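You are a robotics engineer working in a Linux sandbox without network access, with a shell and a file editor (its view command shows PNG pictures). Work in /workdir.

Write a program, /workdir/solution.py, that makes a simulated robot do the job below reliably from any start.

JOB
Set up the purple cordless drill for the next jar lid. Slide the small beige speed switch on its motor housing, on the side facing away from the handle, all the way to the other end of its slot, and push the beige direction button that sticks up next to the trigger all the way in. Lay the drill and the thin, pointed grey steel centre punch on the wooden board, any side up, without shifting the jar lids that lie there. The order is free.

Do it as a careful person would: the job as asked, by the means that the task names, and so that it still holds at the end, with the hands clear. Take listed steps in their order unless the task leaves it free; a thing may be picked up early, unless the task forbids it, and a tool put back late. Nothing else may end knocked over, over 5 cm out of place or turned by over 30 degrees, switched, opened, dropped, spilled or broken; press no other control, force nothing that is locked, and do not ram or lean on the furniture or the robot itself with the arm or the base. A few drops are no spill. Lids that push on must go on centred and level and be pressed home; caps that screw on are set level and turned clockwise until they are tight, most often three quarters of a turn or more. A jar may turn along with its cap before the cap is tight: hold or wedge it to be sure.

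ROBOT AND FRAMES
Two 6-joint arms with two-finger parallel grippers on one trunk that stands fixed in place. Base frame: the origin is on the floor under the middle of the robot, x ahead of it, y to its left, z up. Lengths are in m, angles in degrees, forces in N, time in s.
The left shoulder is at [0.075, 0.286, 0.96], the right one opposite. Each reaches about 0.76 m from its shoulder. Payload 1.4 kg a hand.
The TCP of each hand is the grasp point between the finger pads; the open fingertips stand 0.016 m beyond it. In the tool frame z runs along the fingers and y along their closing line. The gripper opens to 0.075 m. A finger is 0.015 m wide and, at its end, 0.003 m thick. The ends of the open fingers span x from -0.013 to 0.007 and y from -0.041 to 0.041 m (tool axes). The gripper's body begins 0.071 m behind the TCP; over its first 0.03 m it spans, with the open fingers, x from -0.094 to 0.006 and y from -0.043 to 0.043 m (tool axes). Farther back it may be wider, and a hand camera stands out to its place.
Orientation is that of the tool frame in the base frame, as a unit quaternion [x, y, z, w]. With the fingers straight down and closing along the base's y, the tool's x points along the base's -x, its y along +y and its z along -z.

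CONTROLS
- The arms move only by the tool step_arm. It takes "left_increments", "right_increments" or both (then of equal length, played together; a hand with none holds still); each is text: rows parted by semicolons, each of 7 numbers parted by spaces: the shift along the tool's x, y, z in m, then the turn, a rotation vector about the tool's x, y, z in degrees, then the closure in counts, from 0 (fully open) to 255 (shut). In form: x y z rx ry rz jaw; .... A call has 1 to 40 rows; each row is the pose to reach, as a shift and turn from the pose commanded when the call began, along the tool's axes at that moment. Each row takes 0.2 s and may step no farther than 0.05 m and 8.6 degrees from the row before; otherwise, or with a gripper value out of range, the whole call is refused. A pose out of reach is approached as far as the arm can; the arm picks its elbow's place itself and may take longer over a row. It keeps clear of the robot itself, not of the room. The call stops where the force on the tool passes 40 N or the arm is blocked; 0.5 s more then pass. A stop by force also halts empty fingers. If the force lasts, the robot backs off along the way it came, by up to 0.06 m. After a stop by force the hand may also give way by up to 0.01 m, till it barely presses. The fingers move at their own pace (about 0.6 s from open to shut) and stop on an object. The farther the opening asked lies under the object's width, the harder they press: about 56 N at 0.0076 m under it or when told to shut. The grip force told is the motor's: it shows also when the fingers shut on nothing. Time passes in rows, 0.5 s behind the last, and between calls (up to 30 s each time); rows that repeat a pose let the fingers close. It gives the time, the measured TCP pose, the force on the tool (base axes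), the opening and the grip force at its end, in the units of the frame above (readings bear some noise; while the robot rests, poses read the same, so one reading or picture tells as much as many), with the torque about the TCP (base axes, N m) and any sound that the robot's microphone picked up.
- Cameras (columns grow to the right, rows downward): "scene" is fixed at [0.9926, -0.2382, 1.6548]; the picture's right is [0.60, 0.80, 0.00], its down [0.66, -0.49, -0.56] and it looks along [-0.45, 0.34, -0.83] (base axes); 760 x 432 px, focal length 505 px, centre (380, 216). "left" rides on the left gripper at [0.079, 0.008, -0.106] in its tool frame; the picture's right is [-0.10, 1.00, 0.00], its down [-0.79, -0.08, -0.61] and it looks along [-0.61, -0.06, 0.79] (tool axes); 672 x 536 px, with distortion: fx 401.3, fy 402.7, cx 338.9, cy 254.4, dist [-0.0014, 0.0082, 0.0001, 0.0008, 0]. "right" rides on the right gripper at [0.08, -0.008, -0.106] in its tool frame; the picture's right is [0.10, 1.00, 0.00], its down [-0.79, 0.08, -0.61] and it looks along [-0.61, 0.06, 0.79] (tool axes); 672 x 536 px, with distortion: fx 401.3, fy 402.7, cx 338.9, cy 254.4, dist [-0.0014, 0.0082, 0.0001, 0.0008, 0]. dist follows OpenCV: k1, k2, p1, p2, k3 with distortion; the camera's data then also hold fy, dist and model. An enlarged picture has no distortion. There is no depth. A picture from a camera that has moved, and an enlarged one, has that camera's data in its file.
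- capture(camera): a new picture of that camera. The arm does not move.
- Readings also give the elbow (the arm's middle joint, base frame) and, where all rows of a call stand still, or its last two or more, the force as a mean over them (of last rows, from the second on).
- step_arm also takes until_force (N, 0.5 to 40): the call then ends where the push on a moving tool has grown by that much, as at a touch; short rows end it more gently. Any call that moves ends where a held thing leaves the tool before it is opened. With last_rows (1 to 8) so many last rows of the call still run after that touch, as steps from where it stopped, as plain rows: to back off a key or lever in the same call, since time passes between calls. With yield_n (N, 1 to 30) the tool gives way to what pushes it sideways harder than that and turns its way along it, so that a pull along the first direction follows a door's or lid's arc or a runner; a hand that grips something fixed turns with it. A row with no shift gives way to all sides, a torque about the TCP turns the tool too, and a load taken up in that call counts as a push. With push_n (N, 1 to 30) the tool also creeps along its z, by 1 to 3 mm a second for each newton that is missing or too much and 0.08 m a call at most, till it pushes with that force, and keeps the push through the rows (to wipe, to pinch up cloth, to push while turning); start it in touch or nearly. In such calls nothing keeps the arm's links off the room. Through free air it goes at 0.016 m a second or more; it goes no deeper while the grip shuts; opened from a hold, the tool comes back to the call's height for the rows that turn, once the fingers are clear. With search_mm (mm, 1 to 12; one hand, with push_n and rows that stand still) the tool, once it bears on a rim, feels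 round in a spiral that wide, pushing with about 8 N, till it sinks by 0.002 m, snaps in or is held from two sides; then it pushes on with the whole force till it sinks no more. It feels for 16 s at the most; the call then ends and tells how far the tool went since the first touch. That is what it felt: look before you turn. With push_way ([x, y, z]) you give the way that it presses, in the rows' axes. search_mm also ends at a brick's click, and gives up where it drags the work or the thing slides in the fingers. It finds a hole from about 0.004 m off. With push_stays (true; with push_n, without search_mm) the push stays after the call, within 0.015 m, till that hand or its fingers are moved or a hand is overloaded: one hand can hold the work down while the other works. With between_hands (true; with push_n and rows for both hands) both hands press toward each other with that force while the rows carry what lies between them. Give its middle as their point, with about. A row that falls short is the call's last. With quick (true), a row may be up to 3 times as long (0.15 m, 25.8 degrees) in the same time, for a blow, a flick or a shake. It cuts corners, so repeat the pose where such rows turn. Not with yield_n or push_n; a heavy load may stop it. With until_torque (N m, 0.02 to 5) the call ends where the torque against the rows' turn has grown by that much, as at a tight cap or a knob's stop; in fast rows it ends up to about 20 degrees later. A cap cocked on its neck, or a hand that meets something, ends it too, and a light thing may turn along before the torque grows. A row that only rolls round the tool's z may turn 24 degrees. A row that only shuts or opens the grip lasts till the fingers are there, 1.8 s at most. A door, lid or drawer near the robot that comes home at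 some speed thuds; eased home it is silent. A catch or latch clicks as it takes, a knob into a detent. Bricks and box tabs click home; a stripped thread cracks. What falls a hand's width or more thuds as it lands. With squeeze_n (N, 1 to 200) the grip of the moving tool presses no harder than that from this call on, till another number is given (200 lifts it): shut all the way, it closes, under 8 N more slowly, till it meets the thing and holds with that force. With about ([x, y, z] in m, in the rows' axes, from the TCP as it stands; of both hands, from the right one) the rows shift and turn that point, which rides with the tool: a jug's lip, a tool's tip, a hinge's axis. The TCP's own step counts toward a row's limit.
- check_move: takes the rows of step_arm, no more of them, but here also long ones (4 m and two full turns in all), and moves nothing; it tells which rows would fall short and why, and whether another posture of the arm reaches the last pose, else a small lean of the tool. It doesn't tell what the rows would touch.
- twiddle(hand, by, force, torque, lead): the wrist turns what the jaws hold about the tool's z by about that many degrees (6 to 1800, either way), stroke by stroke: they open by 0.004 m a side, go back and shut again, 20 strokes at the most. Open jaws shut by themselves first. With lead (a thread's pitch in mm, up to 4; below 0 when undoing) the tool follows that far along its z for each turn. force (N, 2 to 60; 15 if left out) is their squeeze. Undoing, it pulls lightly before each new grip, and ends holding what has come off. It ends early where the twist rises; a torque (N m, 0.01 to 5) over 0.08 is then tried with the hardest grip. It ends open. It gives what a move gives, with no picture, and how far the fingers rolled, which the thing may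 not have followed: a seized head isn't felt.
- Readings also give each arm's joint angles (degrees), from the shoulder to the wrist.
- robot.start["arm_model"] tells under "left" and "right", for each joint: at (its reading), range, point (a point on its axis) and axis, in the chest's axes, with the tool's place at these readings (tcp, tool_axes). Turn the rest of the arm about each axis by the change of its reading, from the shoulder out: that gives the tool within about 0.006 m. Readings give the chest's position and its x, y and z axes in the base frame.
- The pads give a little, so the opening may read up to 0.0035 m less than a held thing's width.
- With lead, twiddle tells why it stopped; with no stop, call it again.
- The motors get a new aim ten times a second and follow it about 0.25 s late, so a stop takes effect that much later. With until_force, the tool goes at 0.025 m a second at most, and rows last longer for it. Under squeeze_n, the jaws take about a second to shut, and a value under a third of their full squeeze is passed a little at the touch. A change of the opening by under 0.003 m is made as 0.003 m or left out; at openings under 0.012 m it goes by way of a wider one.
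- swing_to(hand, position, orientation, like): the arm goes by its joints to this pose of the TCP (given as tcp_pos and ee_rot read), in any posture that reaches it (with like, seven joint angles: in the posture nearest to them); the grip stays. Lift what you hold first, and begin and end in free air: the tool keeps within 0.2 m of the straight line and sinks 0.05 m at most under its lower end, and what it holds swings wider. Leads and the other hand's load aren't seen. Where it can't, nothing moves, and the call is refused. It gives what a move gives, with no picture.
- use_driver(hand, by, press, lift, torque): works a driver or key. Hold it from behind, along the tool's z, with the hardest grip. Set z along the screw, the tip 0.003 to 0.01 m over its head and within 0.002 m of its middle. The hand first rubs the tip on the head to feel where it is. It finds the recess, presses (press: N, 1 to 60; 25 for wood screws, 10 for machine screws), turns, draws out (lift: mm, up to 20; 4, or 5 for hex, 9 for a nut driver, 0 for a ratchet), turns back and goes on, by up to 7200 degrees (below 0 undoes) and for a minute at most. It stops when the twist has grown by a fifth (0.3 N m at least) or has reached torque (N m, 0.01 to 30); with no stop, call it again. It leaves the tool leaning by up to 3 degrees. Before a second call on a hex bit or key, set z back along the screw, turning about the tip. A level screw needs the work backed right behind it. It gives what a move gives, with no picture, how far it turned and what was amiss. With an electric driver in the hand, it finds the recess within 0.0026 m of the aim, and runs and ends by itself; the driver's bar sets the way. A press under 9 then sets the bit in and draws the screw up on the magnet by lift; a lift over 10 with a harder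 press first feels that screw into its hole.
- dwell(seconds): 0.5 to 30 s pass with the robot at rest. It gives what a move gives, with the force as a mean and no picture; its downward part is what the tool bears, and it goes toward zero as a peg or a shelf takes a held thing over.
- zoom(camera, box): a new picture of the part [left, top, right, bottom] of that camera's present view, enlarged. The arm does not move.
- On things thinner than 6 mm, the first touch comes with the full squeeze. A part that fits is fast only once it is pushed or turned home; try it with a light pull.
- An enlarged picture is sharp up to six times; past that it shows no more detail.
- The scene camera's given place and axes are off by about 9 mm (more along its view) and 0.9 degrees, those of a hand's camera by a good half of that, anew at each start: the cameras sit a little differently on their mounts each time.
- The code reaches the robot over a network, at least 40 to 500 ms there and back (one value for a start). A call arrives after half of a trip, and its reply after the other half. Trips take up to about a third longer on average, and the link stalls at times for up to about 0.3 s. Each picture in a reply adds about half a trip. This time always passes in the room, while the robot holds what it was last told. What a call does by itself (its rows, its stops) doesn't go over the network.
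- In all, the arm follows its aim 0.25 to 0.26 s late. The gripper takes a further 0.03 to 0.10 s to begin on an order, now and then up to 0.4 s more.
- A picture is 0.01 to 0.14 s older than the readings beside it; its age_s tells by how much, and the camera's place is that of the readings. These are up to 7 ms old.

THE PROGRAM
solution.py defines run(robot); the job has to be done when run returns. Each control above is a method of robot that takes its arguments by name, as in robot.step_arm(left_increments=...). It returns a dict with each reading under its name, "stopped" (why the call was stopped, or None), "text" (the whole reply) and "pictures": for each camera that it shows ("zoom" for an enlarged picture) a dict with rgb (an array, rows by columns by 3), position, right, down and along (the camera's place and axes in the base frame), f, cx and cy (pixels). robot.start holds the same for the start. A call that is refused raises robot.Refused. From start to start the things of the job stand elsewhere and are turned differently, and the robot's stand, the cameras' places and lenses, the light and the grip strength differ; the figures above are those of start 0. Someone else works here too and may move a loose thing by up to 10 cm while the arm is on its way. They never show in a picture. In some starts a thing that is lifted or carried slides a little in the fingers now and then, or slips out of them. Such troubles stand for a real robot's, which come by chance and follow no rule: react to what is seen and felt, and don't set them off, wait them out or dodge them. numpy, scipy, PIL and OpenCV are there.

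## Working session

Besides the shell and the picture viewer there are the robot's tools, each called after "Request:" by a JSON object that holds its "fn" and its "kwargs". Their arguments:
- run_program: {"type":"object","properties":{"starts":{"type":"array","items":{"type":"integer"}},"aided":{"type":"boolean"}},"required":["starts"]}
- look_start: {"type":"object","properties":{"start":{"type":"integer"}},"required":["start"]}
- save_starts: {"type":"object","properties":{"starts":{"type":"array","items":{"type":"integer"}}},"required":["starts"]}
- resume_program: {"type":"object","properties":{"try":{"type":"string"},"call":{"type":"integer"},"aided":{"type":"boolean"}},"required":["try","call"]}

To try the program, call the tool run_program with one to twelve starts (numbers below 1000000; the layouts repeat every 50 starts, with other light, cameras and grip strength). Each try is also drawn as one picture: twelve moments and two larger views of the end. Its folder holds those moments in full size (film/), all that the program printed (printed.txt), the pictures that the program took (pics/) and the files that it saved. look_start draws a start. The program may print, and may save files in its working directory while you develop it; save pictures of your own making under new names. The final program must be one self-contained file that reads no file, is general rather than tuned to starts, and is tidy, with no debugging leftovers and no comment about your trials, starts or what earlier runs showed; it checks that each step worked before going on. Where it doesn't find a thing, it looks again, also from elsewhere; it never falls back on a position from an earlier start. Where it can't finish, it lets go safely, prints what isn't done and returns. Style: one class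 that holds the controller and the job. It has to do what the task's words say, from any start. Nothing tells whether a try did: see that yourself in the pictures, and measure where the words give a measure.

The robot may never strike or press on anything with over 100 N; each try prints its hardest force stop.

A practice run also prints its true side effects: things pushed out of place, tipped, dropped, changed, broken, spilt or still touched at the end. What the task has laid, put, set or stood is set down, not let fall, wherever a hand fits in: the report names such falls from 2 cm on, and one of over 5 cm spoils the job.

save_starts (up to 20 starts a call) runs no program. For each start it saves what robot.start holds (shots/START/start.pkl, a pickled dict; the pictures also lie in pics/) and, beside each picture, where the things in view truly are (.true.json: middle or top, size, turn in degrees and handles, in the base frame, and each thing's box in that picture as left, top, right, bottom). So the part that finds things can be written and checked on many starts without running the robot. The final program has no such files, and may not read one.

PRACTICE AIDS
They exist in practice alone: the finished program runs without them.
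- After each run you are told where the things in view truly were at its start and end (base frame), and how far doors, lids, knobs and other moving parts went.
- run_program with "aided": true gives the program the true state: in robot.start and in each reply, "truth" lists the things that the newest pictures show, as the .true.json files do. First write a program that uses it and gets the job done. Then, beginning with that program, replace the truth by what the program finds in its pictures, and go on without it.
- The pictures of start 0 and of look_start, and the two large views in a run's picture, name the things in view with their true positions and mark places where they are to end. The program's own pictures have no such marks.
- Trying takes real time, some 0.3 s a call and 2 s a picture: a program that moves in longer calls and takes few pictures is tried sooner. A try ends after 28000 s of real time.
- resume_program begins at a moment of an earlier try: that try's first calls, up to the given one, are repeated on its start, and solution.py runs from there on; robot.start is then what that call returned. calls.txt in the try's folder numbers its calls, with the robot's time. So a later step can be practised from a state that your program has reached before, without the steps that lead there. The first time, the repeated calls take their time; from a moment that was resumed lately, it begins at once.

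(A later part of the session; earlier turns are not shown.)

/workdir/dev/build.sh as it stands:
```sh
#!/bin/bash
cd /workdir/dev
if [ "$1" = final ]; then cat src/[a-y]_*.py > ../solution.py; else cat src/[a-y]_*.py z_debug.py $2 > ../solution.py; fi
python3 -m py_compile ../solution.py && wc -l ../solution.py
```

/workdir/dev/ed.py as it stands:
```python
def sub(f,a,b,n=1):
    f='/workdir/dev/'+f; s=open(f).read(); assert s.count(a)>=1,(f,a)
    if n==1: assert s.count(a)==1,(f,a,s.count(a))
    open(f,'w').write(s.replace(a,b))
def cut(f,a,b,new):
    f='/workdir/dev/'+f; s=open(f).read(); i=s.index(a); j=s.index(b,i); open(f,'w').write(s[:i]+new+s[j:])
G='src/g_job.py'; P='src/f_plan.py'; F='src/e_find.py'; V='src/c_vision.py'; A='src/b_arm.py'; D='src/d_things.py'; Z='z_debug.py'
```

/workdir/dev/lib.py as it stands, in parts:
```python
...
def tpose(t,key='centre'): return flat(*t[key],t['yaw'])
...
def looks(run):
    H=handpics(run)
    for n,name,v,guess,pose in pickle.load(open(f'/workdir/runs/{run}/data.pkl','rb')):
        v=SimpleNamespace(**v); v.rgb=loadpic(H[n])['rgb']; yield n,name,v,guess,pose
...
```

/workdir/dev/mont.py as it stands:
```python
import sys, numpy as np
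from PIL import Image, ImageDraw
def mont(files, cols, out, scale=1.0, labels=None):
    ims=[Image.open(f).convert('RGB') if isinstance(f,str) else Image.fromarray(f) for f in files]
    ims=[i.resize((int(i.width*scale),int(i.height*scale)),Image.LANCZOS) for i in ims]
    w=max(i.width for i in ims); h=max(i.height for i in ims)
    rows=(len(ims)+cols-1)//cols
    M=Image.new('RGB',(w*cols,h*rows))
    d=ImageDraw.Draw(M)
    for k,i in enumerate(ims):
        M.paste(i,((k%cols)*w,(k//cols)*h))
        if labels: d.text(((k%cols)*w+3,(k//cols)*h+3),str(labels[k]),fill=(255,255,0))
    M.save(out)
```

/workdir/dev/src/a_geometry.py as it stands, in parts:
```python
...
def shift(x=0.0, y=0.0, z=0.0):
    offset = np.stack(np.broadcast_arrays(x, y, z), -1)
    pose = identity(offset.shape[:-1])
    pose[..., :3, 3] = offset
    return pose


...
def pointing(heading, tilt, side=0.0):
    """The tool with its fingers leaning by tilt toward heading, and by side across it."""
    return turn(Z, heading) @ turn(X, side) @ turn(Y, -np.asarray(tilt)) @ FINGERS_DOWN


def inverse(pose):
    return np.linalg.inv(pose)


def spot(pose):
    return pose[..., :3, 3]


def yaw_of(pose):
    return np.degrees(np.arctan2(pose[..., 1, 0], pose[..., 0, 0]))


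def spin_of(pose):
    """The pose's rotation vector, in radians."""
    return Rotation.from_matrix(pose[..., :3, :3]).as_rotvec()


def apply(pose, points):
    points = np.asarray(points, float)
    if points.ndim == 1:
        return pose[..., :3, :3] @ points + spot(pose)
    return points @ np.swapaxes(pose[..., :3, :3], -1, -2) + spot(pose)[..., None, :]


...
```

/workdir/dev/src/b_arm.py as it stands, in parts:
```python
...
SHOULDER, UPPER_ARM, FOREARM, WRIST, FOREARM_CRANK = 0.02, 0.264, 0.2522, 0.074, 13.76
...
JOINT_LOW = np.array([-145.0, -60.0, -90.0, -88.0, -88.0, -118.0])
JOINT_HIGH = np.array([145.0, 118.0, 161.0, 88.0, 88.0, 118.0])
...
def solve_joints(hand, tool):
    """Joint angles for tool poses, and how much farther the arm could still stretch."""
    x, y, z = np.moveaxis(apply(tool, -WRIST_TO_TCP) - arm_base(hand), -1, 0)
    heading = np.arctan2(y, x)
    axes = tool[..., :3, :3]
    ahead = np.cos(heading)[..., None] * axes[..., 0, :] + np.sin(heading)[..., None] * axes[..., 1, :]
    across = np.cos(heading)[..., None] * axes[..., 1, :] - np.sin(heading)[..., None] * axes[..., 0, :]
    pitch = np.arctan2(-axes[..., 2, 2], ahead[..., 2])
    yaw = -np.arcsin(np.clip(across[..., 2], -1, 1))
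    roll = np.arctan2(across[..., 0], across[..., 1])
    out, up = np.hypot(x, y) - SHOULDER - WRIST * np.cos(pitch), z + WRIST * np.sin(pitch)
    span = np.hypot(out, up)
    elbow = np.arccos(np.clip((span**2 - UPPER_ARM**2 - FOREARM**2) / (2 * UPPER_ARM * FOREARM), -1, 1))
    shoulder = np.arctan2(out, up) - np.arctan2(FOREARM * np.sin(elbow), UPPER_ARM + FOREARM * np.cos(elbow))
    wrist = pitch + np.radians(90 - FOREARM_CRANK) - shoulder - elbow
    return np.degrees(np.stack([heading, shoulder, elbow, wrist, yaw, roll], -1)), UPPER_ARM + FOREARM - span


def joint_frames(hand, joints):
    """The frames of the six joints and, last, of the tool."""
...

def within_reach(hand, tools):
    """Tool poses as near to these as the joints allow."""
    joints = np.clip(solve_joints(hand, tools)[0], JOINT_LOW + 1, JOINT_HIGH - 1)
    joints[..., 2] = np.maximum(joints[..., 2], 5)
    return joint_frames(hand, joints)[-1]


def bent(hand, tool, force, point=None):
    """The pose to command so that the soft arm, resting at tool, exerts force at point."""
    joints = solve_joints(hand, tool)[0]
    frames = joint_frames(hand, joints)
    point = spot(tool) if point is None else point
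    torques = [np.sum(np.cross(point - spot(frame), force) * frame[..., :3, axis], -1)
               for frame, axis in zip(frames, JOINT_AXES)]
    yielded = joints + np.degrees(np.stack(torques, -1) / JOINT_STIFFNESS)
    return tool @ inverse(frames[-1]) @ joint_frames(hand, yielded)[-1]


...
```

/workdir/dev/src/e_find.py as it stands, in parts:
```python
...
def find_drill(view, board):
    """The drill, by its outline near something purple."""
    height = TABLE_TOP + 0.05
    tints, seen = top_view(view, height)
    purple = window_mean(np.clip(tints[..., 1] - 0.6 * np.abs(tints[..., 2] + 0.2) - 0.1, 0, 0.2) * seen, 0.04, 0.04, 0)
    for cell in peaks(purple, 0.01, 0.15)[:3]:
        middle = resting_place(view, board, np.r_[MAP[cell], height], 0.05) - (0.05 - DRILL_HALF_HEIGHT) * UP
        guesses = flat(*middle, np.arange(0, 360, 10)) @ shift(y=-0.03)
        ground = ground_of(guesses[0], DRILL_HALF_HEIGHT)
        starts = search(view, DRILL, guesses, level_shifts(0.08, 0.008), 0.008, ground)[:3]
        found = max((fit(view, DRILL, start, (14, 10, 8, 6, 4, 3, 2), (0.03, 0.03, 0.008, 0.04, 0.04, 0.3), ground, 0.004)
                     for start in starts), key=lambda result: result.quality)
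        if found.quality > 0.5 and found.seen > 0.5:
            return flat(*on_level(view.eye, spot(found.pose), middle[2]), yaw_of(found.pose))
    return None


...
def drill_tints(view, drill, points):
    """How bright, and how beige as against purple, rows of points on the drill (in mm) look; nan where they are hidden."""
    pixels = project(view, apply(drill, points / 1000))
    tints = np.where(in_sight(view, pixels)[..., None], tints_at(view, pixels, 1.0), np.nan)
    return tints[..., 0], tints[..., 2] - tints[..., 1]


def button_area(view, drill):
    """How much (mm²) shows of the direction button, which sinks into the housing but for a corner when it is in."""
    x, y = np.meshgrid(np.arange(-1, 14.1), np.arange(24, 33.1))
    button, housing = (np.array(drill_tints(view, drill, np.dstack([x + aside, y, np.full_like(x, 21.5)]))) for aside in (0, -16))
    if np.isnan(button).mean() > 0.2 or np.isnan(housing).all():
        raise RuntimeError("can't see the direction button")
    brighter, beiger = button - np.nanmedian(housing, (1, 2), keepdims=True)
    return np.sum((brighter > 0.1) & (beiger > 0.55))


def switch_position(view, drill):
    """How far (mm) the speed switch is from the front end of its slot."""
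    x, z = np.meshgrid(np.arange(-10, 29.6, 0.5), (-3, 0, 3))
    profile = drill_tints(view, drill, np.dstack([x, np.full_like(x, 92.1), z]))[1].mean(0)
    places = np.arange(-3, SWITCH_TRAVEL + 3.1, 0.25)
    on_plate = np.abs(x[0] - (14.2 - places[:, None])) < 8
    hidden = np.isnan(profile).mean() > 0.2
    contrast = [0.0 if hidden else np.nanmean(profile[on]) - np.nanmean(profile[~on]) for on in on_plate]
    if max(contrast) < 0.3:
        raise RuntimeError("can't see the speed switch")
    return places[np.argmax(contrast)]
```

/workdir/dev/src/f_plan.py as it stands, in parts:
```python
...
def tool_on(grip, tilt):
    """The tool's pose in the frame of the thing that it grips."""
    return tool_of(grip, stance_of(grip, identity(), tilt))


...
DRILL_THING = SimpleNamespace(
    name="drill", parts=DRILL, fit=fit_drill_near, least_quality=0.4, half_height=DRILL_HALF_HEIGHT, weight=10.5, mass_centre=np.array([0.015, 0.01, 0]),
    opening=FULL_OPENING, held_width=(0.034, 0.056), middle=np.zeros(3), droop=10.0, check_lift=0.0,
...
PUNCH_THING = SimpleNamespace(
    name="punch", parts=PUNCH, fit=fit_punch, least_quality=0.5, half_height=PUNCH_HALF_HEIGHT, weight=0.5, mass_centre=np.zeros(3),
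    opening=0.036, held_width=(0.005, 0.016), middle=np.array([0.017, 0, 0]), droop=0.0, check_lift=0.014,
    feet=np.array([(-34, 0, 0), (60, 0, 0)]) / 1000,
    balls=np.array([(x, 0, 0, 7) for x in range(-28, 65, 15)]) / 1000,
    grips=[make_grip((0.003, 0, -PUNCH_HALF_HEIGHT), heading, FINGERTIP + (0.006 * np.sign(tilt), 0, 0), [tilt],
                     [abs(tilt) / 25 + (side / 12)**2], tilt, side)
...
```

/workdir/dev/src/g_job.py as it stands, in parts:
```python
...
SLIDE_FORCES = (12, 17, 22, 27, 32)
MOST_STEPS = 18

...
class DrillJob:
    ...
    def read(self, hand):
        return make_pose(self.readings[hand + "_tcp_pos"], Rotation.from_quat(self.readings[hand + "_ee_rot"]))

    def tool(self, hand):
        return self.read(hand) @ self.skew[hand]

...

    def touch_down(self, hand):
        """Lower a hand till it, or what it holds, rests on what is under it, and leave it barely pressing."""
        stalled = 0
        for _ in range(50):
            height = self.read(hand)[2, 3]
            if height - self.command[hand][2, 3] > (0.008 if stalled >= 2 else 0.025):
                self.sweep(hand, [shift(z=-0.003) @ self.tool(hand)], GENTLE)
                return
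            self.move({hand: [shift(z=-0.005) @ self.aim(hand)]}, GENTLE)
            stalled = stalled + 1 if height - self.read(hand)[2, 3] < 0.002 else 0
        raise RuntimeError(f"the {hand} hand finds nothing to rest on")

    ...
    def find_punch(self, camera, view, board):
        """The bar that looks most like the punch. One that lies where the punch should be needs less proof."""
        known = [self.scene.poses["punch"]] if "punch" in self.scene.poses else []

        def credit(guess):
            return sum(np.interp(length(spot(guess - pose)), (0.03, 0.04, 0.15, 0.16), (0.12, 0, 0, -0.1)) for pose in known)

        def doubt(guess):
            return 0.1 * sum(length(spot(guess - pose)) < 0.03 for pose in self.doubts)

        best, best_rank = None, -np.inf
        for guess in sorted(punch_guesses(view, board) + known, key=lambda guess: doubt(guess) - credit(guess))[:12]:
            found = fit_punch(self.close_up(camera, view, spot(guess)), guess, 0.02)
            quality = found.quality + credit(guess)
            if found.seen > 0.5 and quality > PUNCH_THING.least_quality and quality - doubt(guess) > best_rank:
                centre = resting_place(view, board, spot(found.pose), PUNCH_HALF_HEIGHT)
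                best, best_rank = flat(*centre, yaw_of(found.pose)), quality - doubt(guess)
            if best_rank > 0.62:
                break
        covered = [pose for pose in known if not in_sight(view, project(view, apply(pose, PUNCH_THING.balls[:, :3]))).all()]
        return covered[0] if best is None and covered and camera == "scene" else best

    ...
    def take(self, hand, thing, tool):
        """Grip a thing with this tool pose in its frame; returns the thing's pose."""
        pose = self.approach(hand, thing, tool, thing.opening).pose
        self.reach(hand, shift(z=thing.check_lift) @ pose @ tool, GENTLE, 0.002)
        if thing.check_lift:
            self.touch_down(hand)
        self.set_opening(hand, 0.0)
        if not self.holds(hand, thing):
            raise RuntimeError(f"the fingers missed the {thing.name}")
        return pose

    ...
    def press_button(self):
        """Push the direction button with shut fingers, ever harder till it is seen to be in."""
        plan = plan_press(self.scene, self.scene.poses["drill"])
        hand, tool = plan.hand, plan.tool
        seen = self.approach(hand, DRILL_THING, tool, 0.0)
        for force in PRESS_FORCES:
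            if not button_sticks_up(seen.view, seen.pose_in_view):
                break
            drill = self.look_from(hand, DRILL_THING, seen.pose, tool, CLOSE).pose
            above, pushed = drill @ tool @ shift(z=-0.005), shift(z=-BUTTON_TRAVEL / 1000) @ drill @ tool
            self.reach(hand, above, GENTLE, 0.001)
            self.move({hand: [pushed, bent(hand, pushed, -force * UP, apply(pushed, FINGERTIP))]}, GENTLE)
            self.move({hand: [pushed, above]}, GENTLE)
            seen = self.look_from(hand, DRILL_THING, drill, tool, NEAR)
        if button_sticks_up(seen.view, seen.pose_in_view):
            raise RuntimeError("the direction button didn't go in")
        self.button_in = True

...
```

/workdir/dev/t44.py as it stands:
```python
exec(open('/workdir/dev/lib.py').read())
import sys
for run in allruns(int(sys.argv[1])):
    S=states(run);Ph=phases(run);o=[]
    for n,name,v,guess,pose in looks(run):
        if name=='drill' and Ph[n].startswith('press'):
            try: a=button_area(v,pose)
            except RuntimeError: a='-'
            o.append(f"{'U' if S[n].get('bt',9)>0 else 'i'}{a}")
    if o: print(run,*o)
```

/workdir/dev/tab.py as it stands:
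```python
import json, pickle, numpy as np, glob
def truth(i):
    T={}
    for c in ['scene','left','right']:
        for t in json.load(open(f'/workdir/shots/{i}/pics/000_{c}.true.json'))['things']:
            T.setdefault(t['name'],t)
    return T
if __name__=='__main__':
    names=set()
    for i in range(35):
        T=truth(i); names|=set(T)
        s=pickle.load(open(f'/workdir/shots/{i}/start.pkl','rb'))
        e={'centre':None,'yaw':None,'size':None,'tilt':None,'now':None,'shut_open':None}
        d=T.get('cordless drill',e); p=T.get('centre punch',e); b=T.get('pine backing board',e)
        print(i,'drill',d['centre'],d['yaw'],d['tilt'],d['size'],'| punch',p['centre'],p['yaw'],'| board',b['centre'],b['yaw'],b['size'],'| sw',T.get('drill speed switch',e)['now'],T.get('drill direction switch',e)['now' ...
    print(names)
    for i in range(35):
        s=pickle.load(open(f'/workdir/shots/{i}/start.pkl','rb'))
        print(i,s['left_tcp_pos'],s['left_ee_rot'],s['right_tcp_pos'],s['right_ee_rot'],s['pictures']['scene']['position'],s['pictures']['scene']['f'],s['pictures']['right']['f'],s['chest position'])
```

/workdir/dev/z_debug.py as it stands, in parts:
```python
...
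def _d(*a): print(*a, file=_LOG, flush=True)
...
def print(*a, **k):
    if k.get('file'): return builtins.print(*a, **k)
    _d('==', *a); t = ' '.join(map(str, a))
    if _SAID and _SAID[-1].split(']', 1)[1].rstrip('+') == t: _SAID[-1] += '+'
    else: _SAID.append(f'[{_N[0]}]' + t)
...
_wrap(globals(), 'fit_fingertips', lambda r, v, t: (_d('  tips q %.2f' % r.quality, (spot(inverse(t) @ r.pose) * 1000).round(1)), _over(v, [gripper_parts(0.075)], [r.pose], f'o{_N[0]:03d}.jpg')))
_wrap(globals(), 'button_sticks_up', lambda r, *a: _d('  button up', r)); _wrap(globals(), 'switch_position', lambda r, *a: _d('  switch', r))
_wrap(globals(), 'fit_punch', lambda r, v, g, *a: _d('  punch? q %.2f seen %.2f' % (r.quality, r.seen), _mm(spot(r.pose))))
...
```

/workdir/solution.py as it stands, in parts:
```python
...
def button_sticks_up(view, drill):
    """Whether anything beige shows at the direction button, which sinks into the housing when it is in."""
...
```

View /workdir/view/a.jpg

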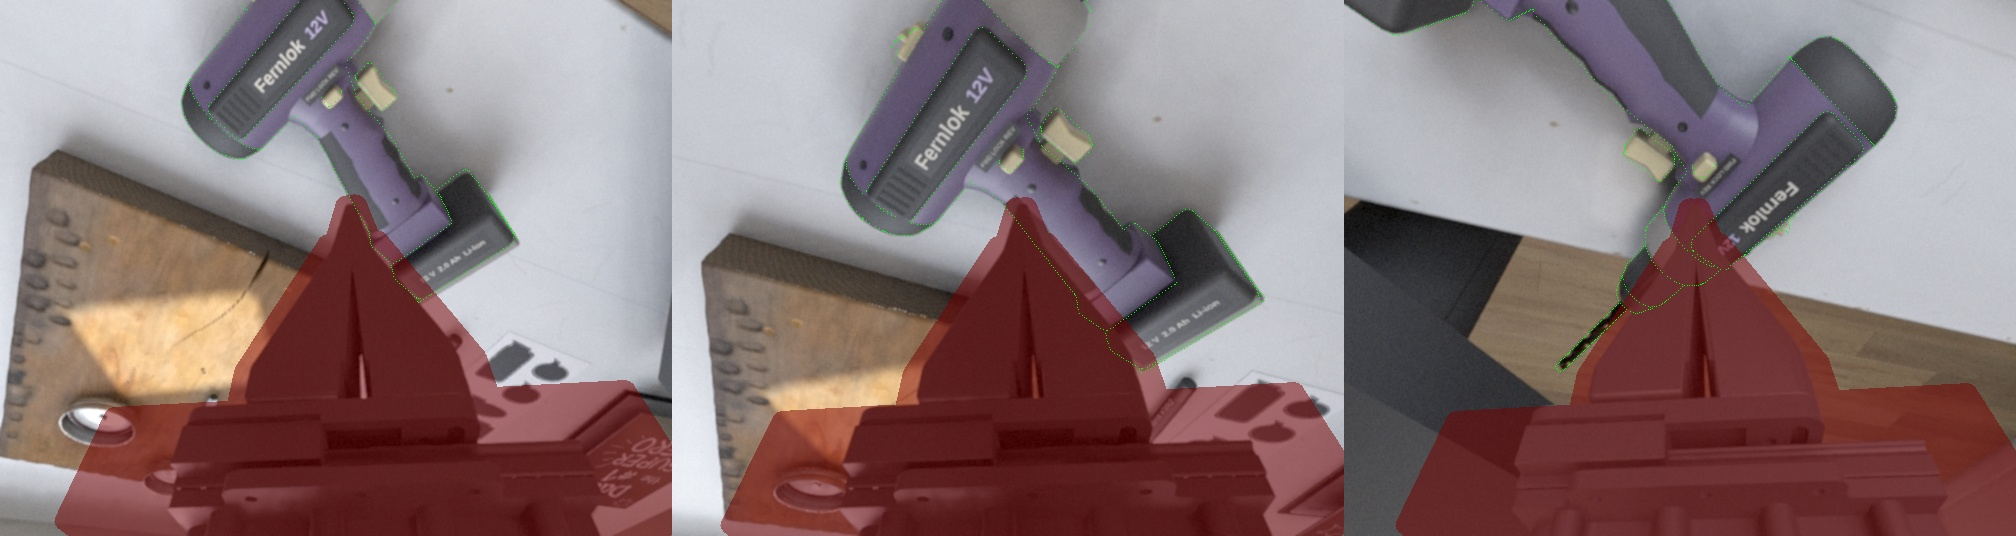

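```bash
cd /workdir/dev && python3 - <<'E'
from ed import *
cut(F,'    x, y = np.meshgrid(np.arange(-1, 14.1), np.arange(24, 33.1))','def switch_position','''    x, y = np.meshgrid(np.arange(-8, 14.1), np.arange(10, 33.1))
    tints = np.array(drill_tints(view, drill, np.dstack([x, y, np.full_like(x, 21.5)])))
    button = tints[:, (x > -2) & (y > 23)]
    if np.isnan(button).mean() > 0.2:
        raise RuntimeError("can't see the direction button")
    brighter, beiger = button - np.nanpercentile(tints, 30, (1, 2))[:, None]
    return np.sum((brighter > 0.15) & (beiger > 0.55))


''')
sub(P,'least_quality=0.4,','least_quality=0.35,')
sub(G,'if not button_sticks_up(seen.view, seen.pose_in_view):','if button_area(seen.view, seen.pose_in_view) < BUTTON_CORNER:')
sub(G,'if button_sticks_up(seen.view, seen.pose_in_view):','if button_area(seen.view, seen.pose_in_view) >= BUTTON_CORNER:')
sub(G,'MOST_STEPS = 18','BUTTON_CORNER = 20  # mm²\nMOST_STEPS = 18')
sub(Z,"'button_sticks_up', lambda r, *a: _d('  button up', r)","'button_area', lambda r, *a: _d('  button area', r)")
E
python3 t44.py 18; cd ..;  sed -n '/^SURVEY/,/^== Trouble: an arm/p' runs/023_start19/detail.txt | grep -v "travel\|swing\|punch?" | cut -c1-230 | sed 's/D=.*P=/P=/; s/B=.*//' | head -64
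```

```text
018_start21 U98 U102 U- i9
019_start4 U76 U63 U72 i6
019_start40 U82 U85 U76 i7
019_start7 U76 U69 U77 i6
023_start1 U81 U88 U69 i7
023_start32 U104 U104 U- i8
023_start4 U73 U71 U112 U117 U- i7
023_start7 U100 U107 U- i11 i10 i11 i9 i12 i8 i11 i9 i8
SURVEY [('B', [570, -219, 793], 75), ('drill', [309, -533, 793], 90), ('punch', [194, -44, 765], -91)] lids 2
== punch r180 c17
   s24 t0>0 up66 to [ 607 -267  798] 115
  # 42 r at [220 -58 923] err [1 2 3] [0 0 0] F [-2.0, -1.9, 0.0] w 0.075   
  # 43 capture right P=([201, -58, 765], 92.0, 0) 
  tips q 0.70 [ 3.4  0.  -4.1]
  # 44 r at [220 -99 920] err [ 0  1 -1] [0 0 0] F [2.2, 2.5, 0.9] w 0.075   
  # 45 capture right P=([201, -58, 765], 92.0, 0) 
  tips q 0.71 [ 4.5  0.6 -4.9]
  # 46 r at [220 -22 921] err [-1 -2  1] [0 0 0] F [-4.6, -5.9, -1.3] w 0.075   
  # 47 capture right P=([201, -58, 765], 92.0, 0) 
  tips q 0.70 [ 3.9  0.8 -5.5]
  # 48 r at [219 -60 919] err [-1  0 -1] [1 0 0] F [1.9, 4.2, 1.4] w 0.075   
  # 49 capture right P=([201, -58, 765], 92.0, 0) 
  tips q 0.71 [ 4.5  0.3 -4.9]
  # 50 r at [240 -51 869] err [-1 -3  3] [0 0 1] F [-0.9, -1.1, 0.2] w 0.075   
  # 52 r at [241 -48 867] err [1 0 1] [0 0 0] F [-3.3, -3.7, -0.7] w 0.0359   
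  # 53 capture right P=([201, -58, 765], 92.0, 0) 
  fit punch q 0.72 seen 1.00 moved [-3  1  0] [ 0.  -0.   4.9] at [190 -43 765]
  # 54 r at [218 -41 816] err [3 3 0] [ 0  0 -1] F [1.8, 0.1, 0.5] w 0.0359   
  # 55 r at [213 -45 812] err [-2 -1 -4] [0 0 0] F [1.5, 0.6, -0.3] w 0.0359   
  # 56 r at [213 -45 813] err [-2 -1 -3] [-1  0  0] F [1.9, 1.2, -2.1] w 0.0359   
  # 57 capture right P=([201, -58, 765], 92.0, 0) 
  fit punch q 0.59 seen 1.00 moved [2 8 0] [ 0.  -0.  -0.2] at [192 -35 765]
  # 58 r at [202 -34 797] err [4 4 8] [ 1 -1 -1] F [1.8, 0.3, 1.8] w 0.0359   
  # 59 r at [197 -38 787] err [-1  0 -1] [0 0 0] F [2.2, 2.3, 0.8] w 0.0359   
  touch_down
  # 60 r at [197 -38 787] err [0 0 5] [0 0 0] F [-0.2, -1.3, 3.6] w 0.0359   
  # 61 r at [197 -37 787] err [0 0 9] [0 0 0] F [0.0, -1.8, 5.6] w 0.0359   
  # 62 r at [198 -38 787] err [ 0 -1  4] [0 0 0] F [0.4, 0.9, 1.7] w 0.0359   
== Trouble: the fingers missed the punch.
  withdraw
  # 64 r at [236 -36 873] err [-3 -1 -6] [-1  1  0] F [-1.2, -0.6, -1.9] w 0.0   
  # 67 r at [ -42 -518 1027] err [-1  0 -3] [ 0  1 -1] F [1.0, 2.7, -3.6] w 0.0   
  # 69 capture scene P=([186, -59, 765], 91.0, 90) 
  board q 0.84 seen 1.00 [ 12  13 -15]
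  # 83 l at [ -41  517 1032] err [1 0 2] [0 0 0] F [0.5, -2.2, -2.2] w 0.075   
  # 85 r at [ 142 -527 1028] err [-1 -2 -2] [0 0 0] F [-0.3, -1.2, 1.2] w 0.075   
  # 86 capture scene P=([186, -59, 765], 91.0, 90) 
  # 100 r at [ -39 -516 1030] err [2 1 0] [0 0 0] F [1.4, 3.6, -2.3] w 0.075   
  # 102 l at [ 141  525 1030] err [-1 -1  0] [0 0 0] F [-2.4, -2.5, -3.1] w 0.075   
SURVEY [('B', [570, -219, 793], 75), ('drill', [309, -533, 793], 90), ('punch', [194, -44, 765], -91)] lids 2
== punch r180 c18
   s24 t15>15 up66 to [ 622 -258  798] 135
  # 103 r at [240 -72 868] err [0 1 4] [0 0 0] F [1.1, 0.4, 1.8] w 0.075   
  # 105 r at [239 -72 864] err [0 0 0] [0 0 0] F [0.0, -0.4, 1.3] w 0.0359   
  # 106 capture right P=([186, -59, 765], 91.0, 90) 
  fit punch q 0.58 seen 1.00 moved [-14   6   0] [-0.   0.  -1.5] at [179 -38 765]
  # 107 r at [207 -52 814] err [ 3  0 -1] [ 0 -1  0] F [0.8, -1.0, 2.3] w 0.0359   
  # 108 capture right P=([186, -59, 765], 91.0, 90) 
  fit punch q 0.54 seen 1.00 moved [3 0 0] [ 0.  -0.   0.4] at [182 -38 765]
  !! right hand out of reach, approached as far as the arm can: row 5 (row 5: the arm would meet the robot's body; short by 0.004 m and 0.0 degrees)
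  # 109 r at [190 -40 794] err [1 0 4] [0 0 0] F [0.5, 0.5, 1.9] w 0.0359  REACH 
== Trouble: an arm couldn't follow its way.
SURVEY [('B', [570, -219, 793], 75), ('drill', [309, -533, 793], 90), ('punch', [194, -44, 765], -91)] lids 2
== punch r180 c20
   s24 t0>0 up66 to [ 607 -267  798] 115
  # 149 r at [241 -50 867] err [ 1 -2  1] [0 0 0] F [-4.6, -5.0, 0.2] w 0.075   
  # 151 r at [240 -49 866] err [ 0 -1  0] [0 0 0] F [-2.8, -3.6, -0.8] w 0.0359   
  # 152 capture right P=([186, -59, 765], 91.0, 90) 
  fit punch q 0.46 seen 1.00 moved [-18   4   0] [-0.  -0.  -5.4] at [175 -40 765]
== Trouble: the punch isn't where it was seen.
  withdraw
  # 153 r at [303 -21 946] err [ 22  28 -12] [ 6 -6 -3] F [-7.8, -6.7, -2.9] w 0.0359   
```

```bash
cd /workdir/dev && python3 - <<'E'
exec(open('/workdir/dev/lib.py').read())
for n,name,v,guess,pose in looks('023_start4'):
    if n==27:
        for g in PUNCH_THING.grips:
            if g.heading==0 and g.side==0 and g.tilts[0]==38:
                for p in (guess,pose):
                    T=shift(z=.014)@p@tool_on(g,38); print(spot(T),yaw_of(p),solve_joints('left',T))
E
sed -n '/^== punch/,/^== Trouble/p' ../runs/023_start4/detail.txt | grep -n "!!"; ls ../runs/023_start4/film | head -3
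```

```text
[ 0.539 -0.038  0.79 ] -95.37479725092315 (array([-29.142,  83.486,   0.   ,  65.277,  34.295,  60.802]), np.float64(-0.0011214237755509116))
[ 0.541 -0.032  0.79 ] -95.64890025831832 (array([-28.519,  83.47 ,   0.   ,  65.86 ,  34.583,  61.833]), np.float64(-0.00012943678783994272))
00_0s.png
01_13s.png
02_55s.png
```

```bash
cd /workdir/dev && python3 - <<'E'
from ed import *
sub(A,"/ (2 * UPPER_ARM * FOREARM), -1, 1))","/ (2 * UPPER_ARM * FOREARM), -1, 0.997))")
cut(A,'def within_reach','def bent(','''def within_reach(hand, tools):
    """Tool poses as near to these as the joints allow; they give up their orientation rather than their place."""
    nearest = tools
    for _ in range(4):
        nearest = shift(*spot(tools - nearest).T) @ nearest
        nearest = joint_frames(hand, np.clip(solve_joints(hand, nearest)[0], JOINT_LOW + 1, JOINT_HIGH - 1))[-1]
    return nearest


''')
sub(P,'least_quality=0.5,','least_quality=0.4,')
sub(P,'opening=0.036, held','opening=0.028, held')
sub(P,'FINGERTIP + (0.006 * np.sign(tilt), 0, 0)','FINGERTIP + (0.006 * np.sign(tilt), -0.00015 * side, 0)')
sub(G,'quality > PUNCH_THING.least_quality and','quality > 0.5 and')
sub(G,'''    def touch_down(self, hand):
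        """Lower a hand till it, or what it holds, rests on what is under it, and leave it barely pressing."""''','''    def touch_down(self, hand, depth=0.003):
        """Lower a hand till it, or what it holds, rests on what is under it, and leave it aiming so much deeper."""''')
sub(G,'shift(z=-0.003) @ self.tool(hand)','shift(z=-depth) @ self.tool(hand)')
sub(G,'''        if thing.check_lift:
            self.touch_down(hand)''','''        if thing.check_lift:
            self.touch_down(hand, 0.011)''')
E
./build.sh; python3 - <<'E'
exec(open('/workdir/dev/lib.py').read())
T=shift(np.array([0.5,0.52,0.54,0.56,0.6]),0.2,0.83)@pointing(0,0)
R=within_reach('left',T); print(spot(R-T)*1000,np.degrees(spin_of(inverse(T)@R)),solve_joints('left',T)[0])
from tab import truth
o=[]
for i in range(50):
    t=truth(i)['centre punch']; P=tpose(t); e=apply(P,[[-.051,0,0],[.051,0,0]])
    if t['centre'][0]<0.26: o.append((i,t['centre'][:2],t['yaw']))
print(o)
E
```

```text
1757 ../solution.py
[[  0.      0.      0.   ]
 [  0.     -0.     -0.   ]
 [ -8.894   1.698  -1.945]
 [-27.445   5.046  -5.775]
 [-64.96   11.125 -12.7  ]] [[ 0. -0. -0.]
 [ 0. -0. -0.]
 [ 0. -0.  0.]
 [ 0. -0.  0.]
 [ 0. -0.  0.]] [[-11.676  57.925  38.881  69.433  -0.    -11.676]
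 [-11.225  66.203  22.939  77.098  -0.    -11.225]
 [-10.806  75.705   4.439  86.096  -0.    -10.806]
 [-10.418  76.14    4.439  85.661  -0.    -10.418]
 [ -9.718  76.924   4.439  84.877  -0.     -9.718]]
[(1, [0.202, 0.034], -50.0), (11, [0.241, 0.111], 128.0), (13, [0.237, 0.058], -93.0), (19, [0.201, -0.058], 92.0), (25, [0.233, 0.035], 98.0), (32, [0.258, 0.021], 13.0), (43, [0.238, 0.155], -22.0)]
```

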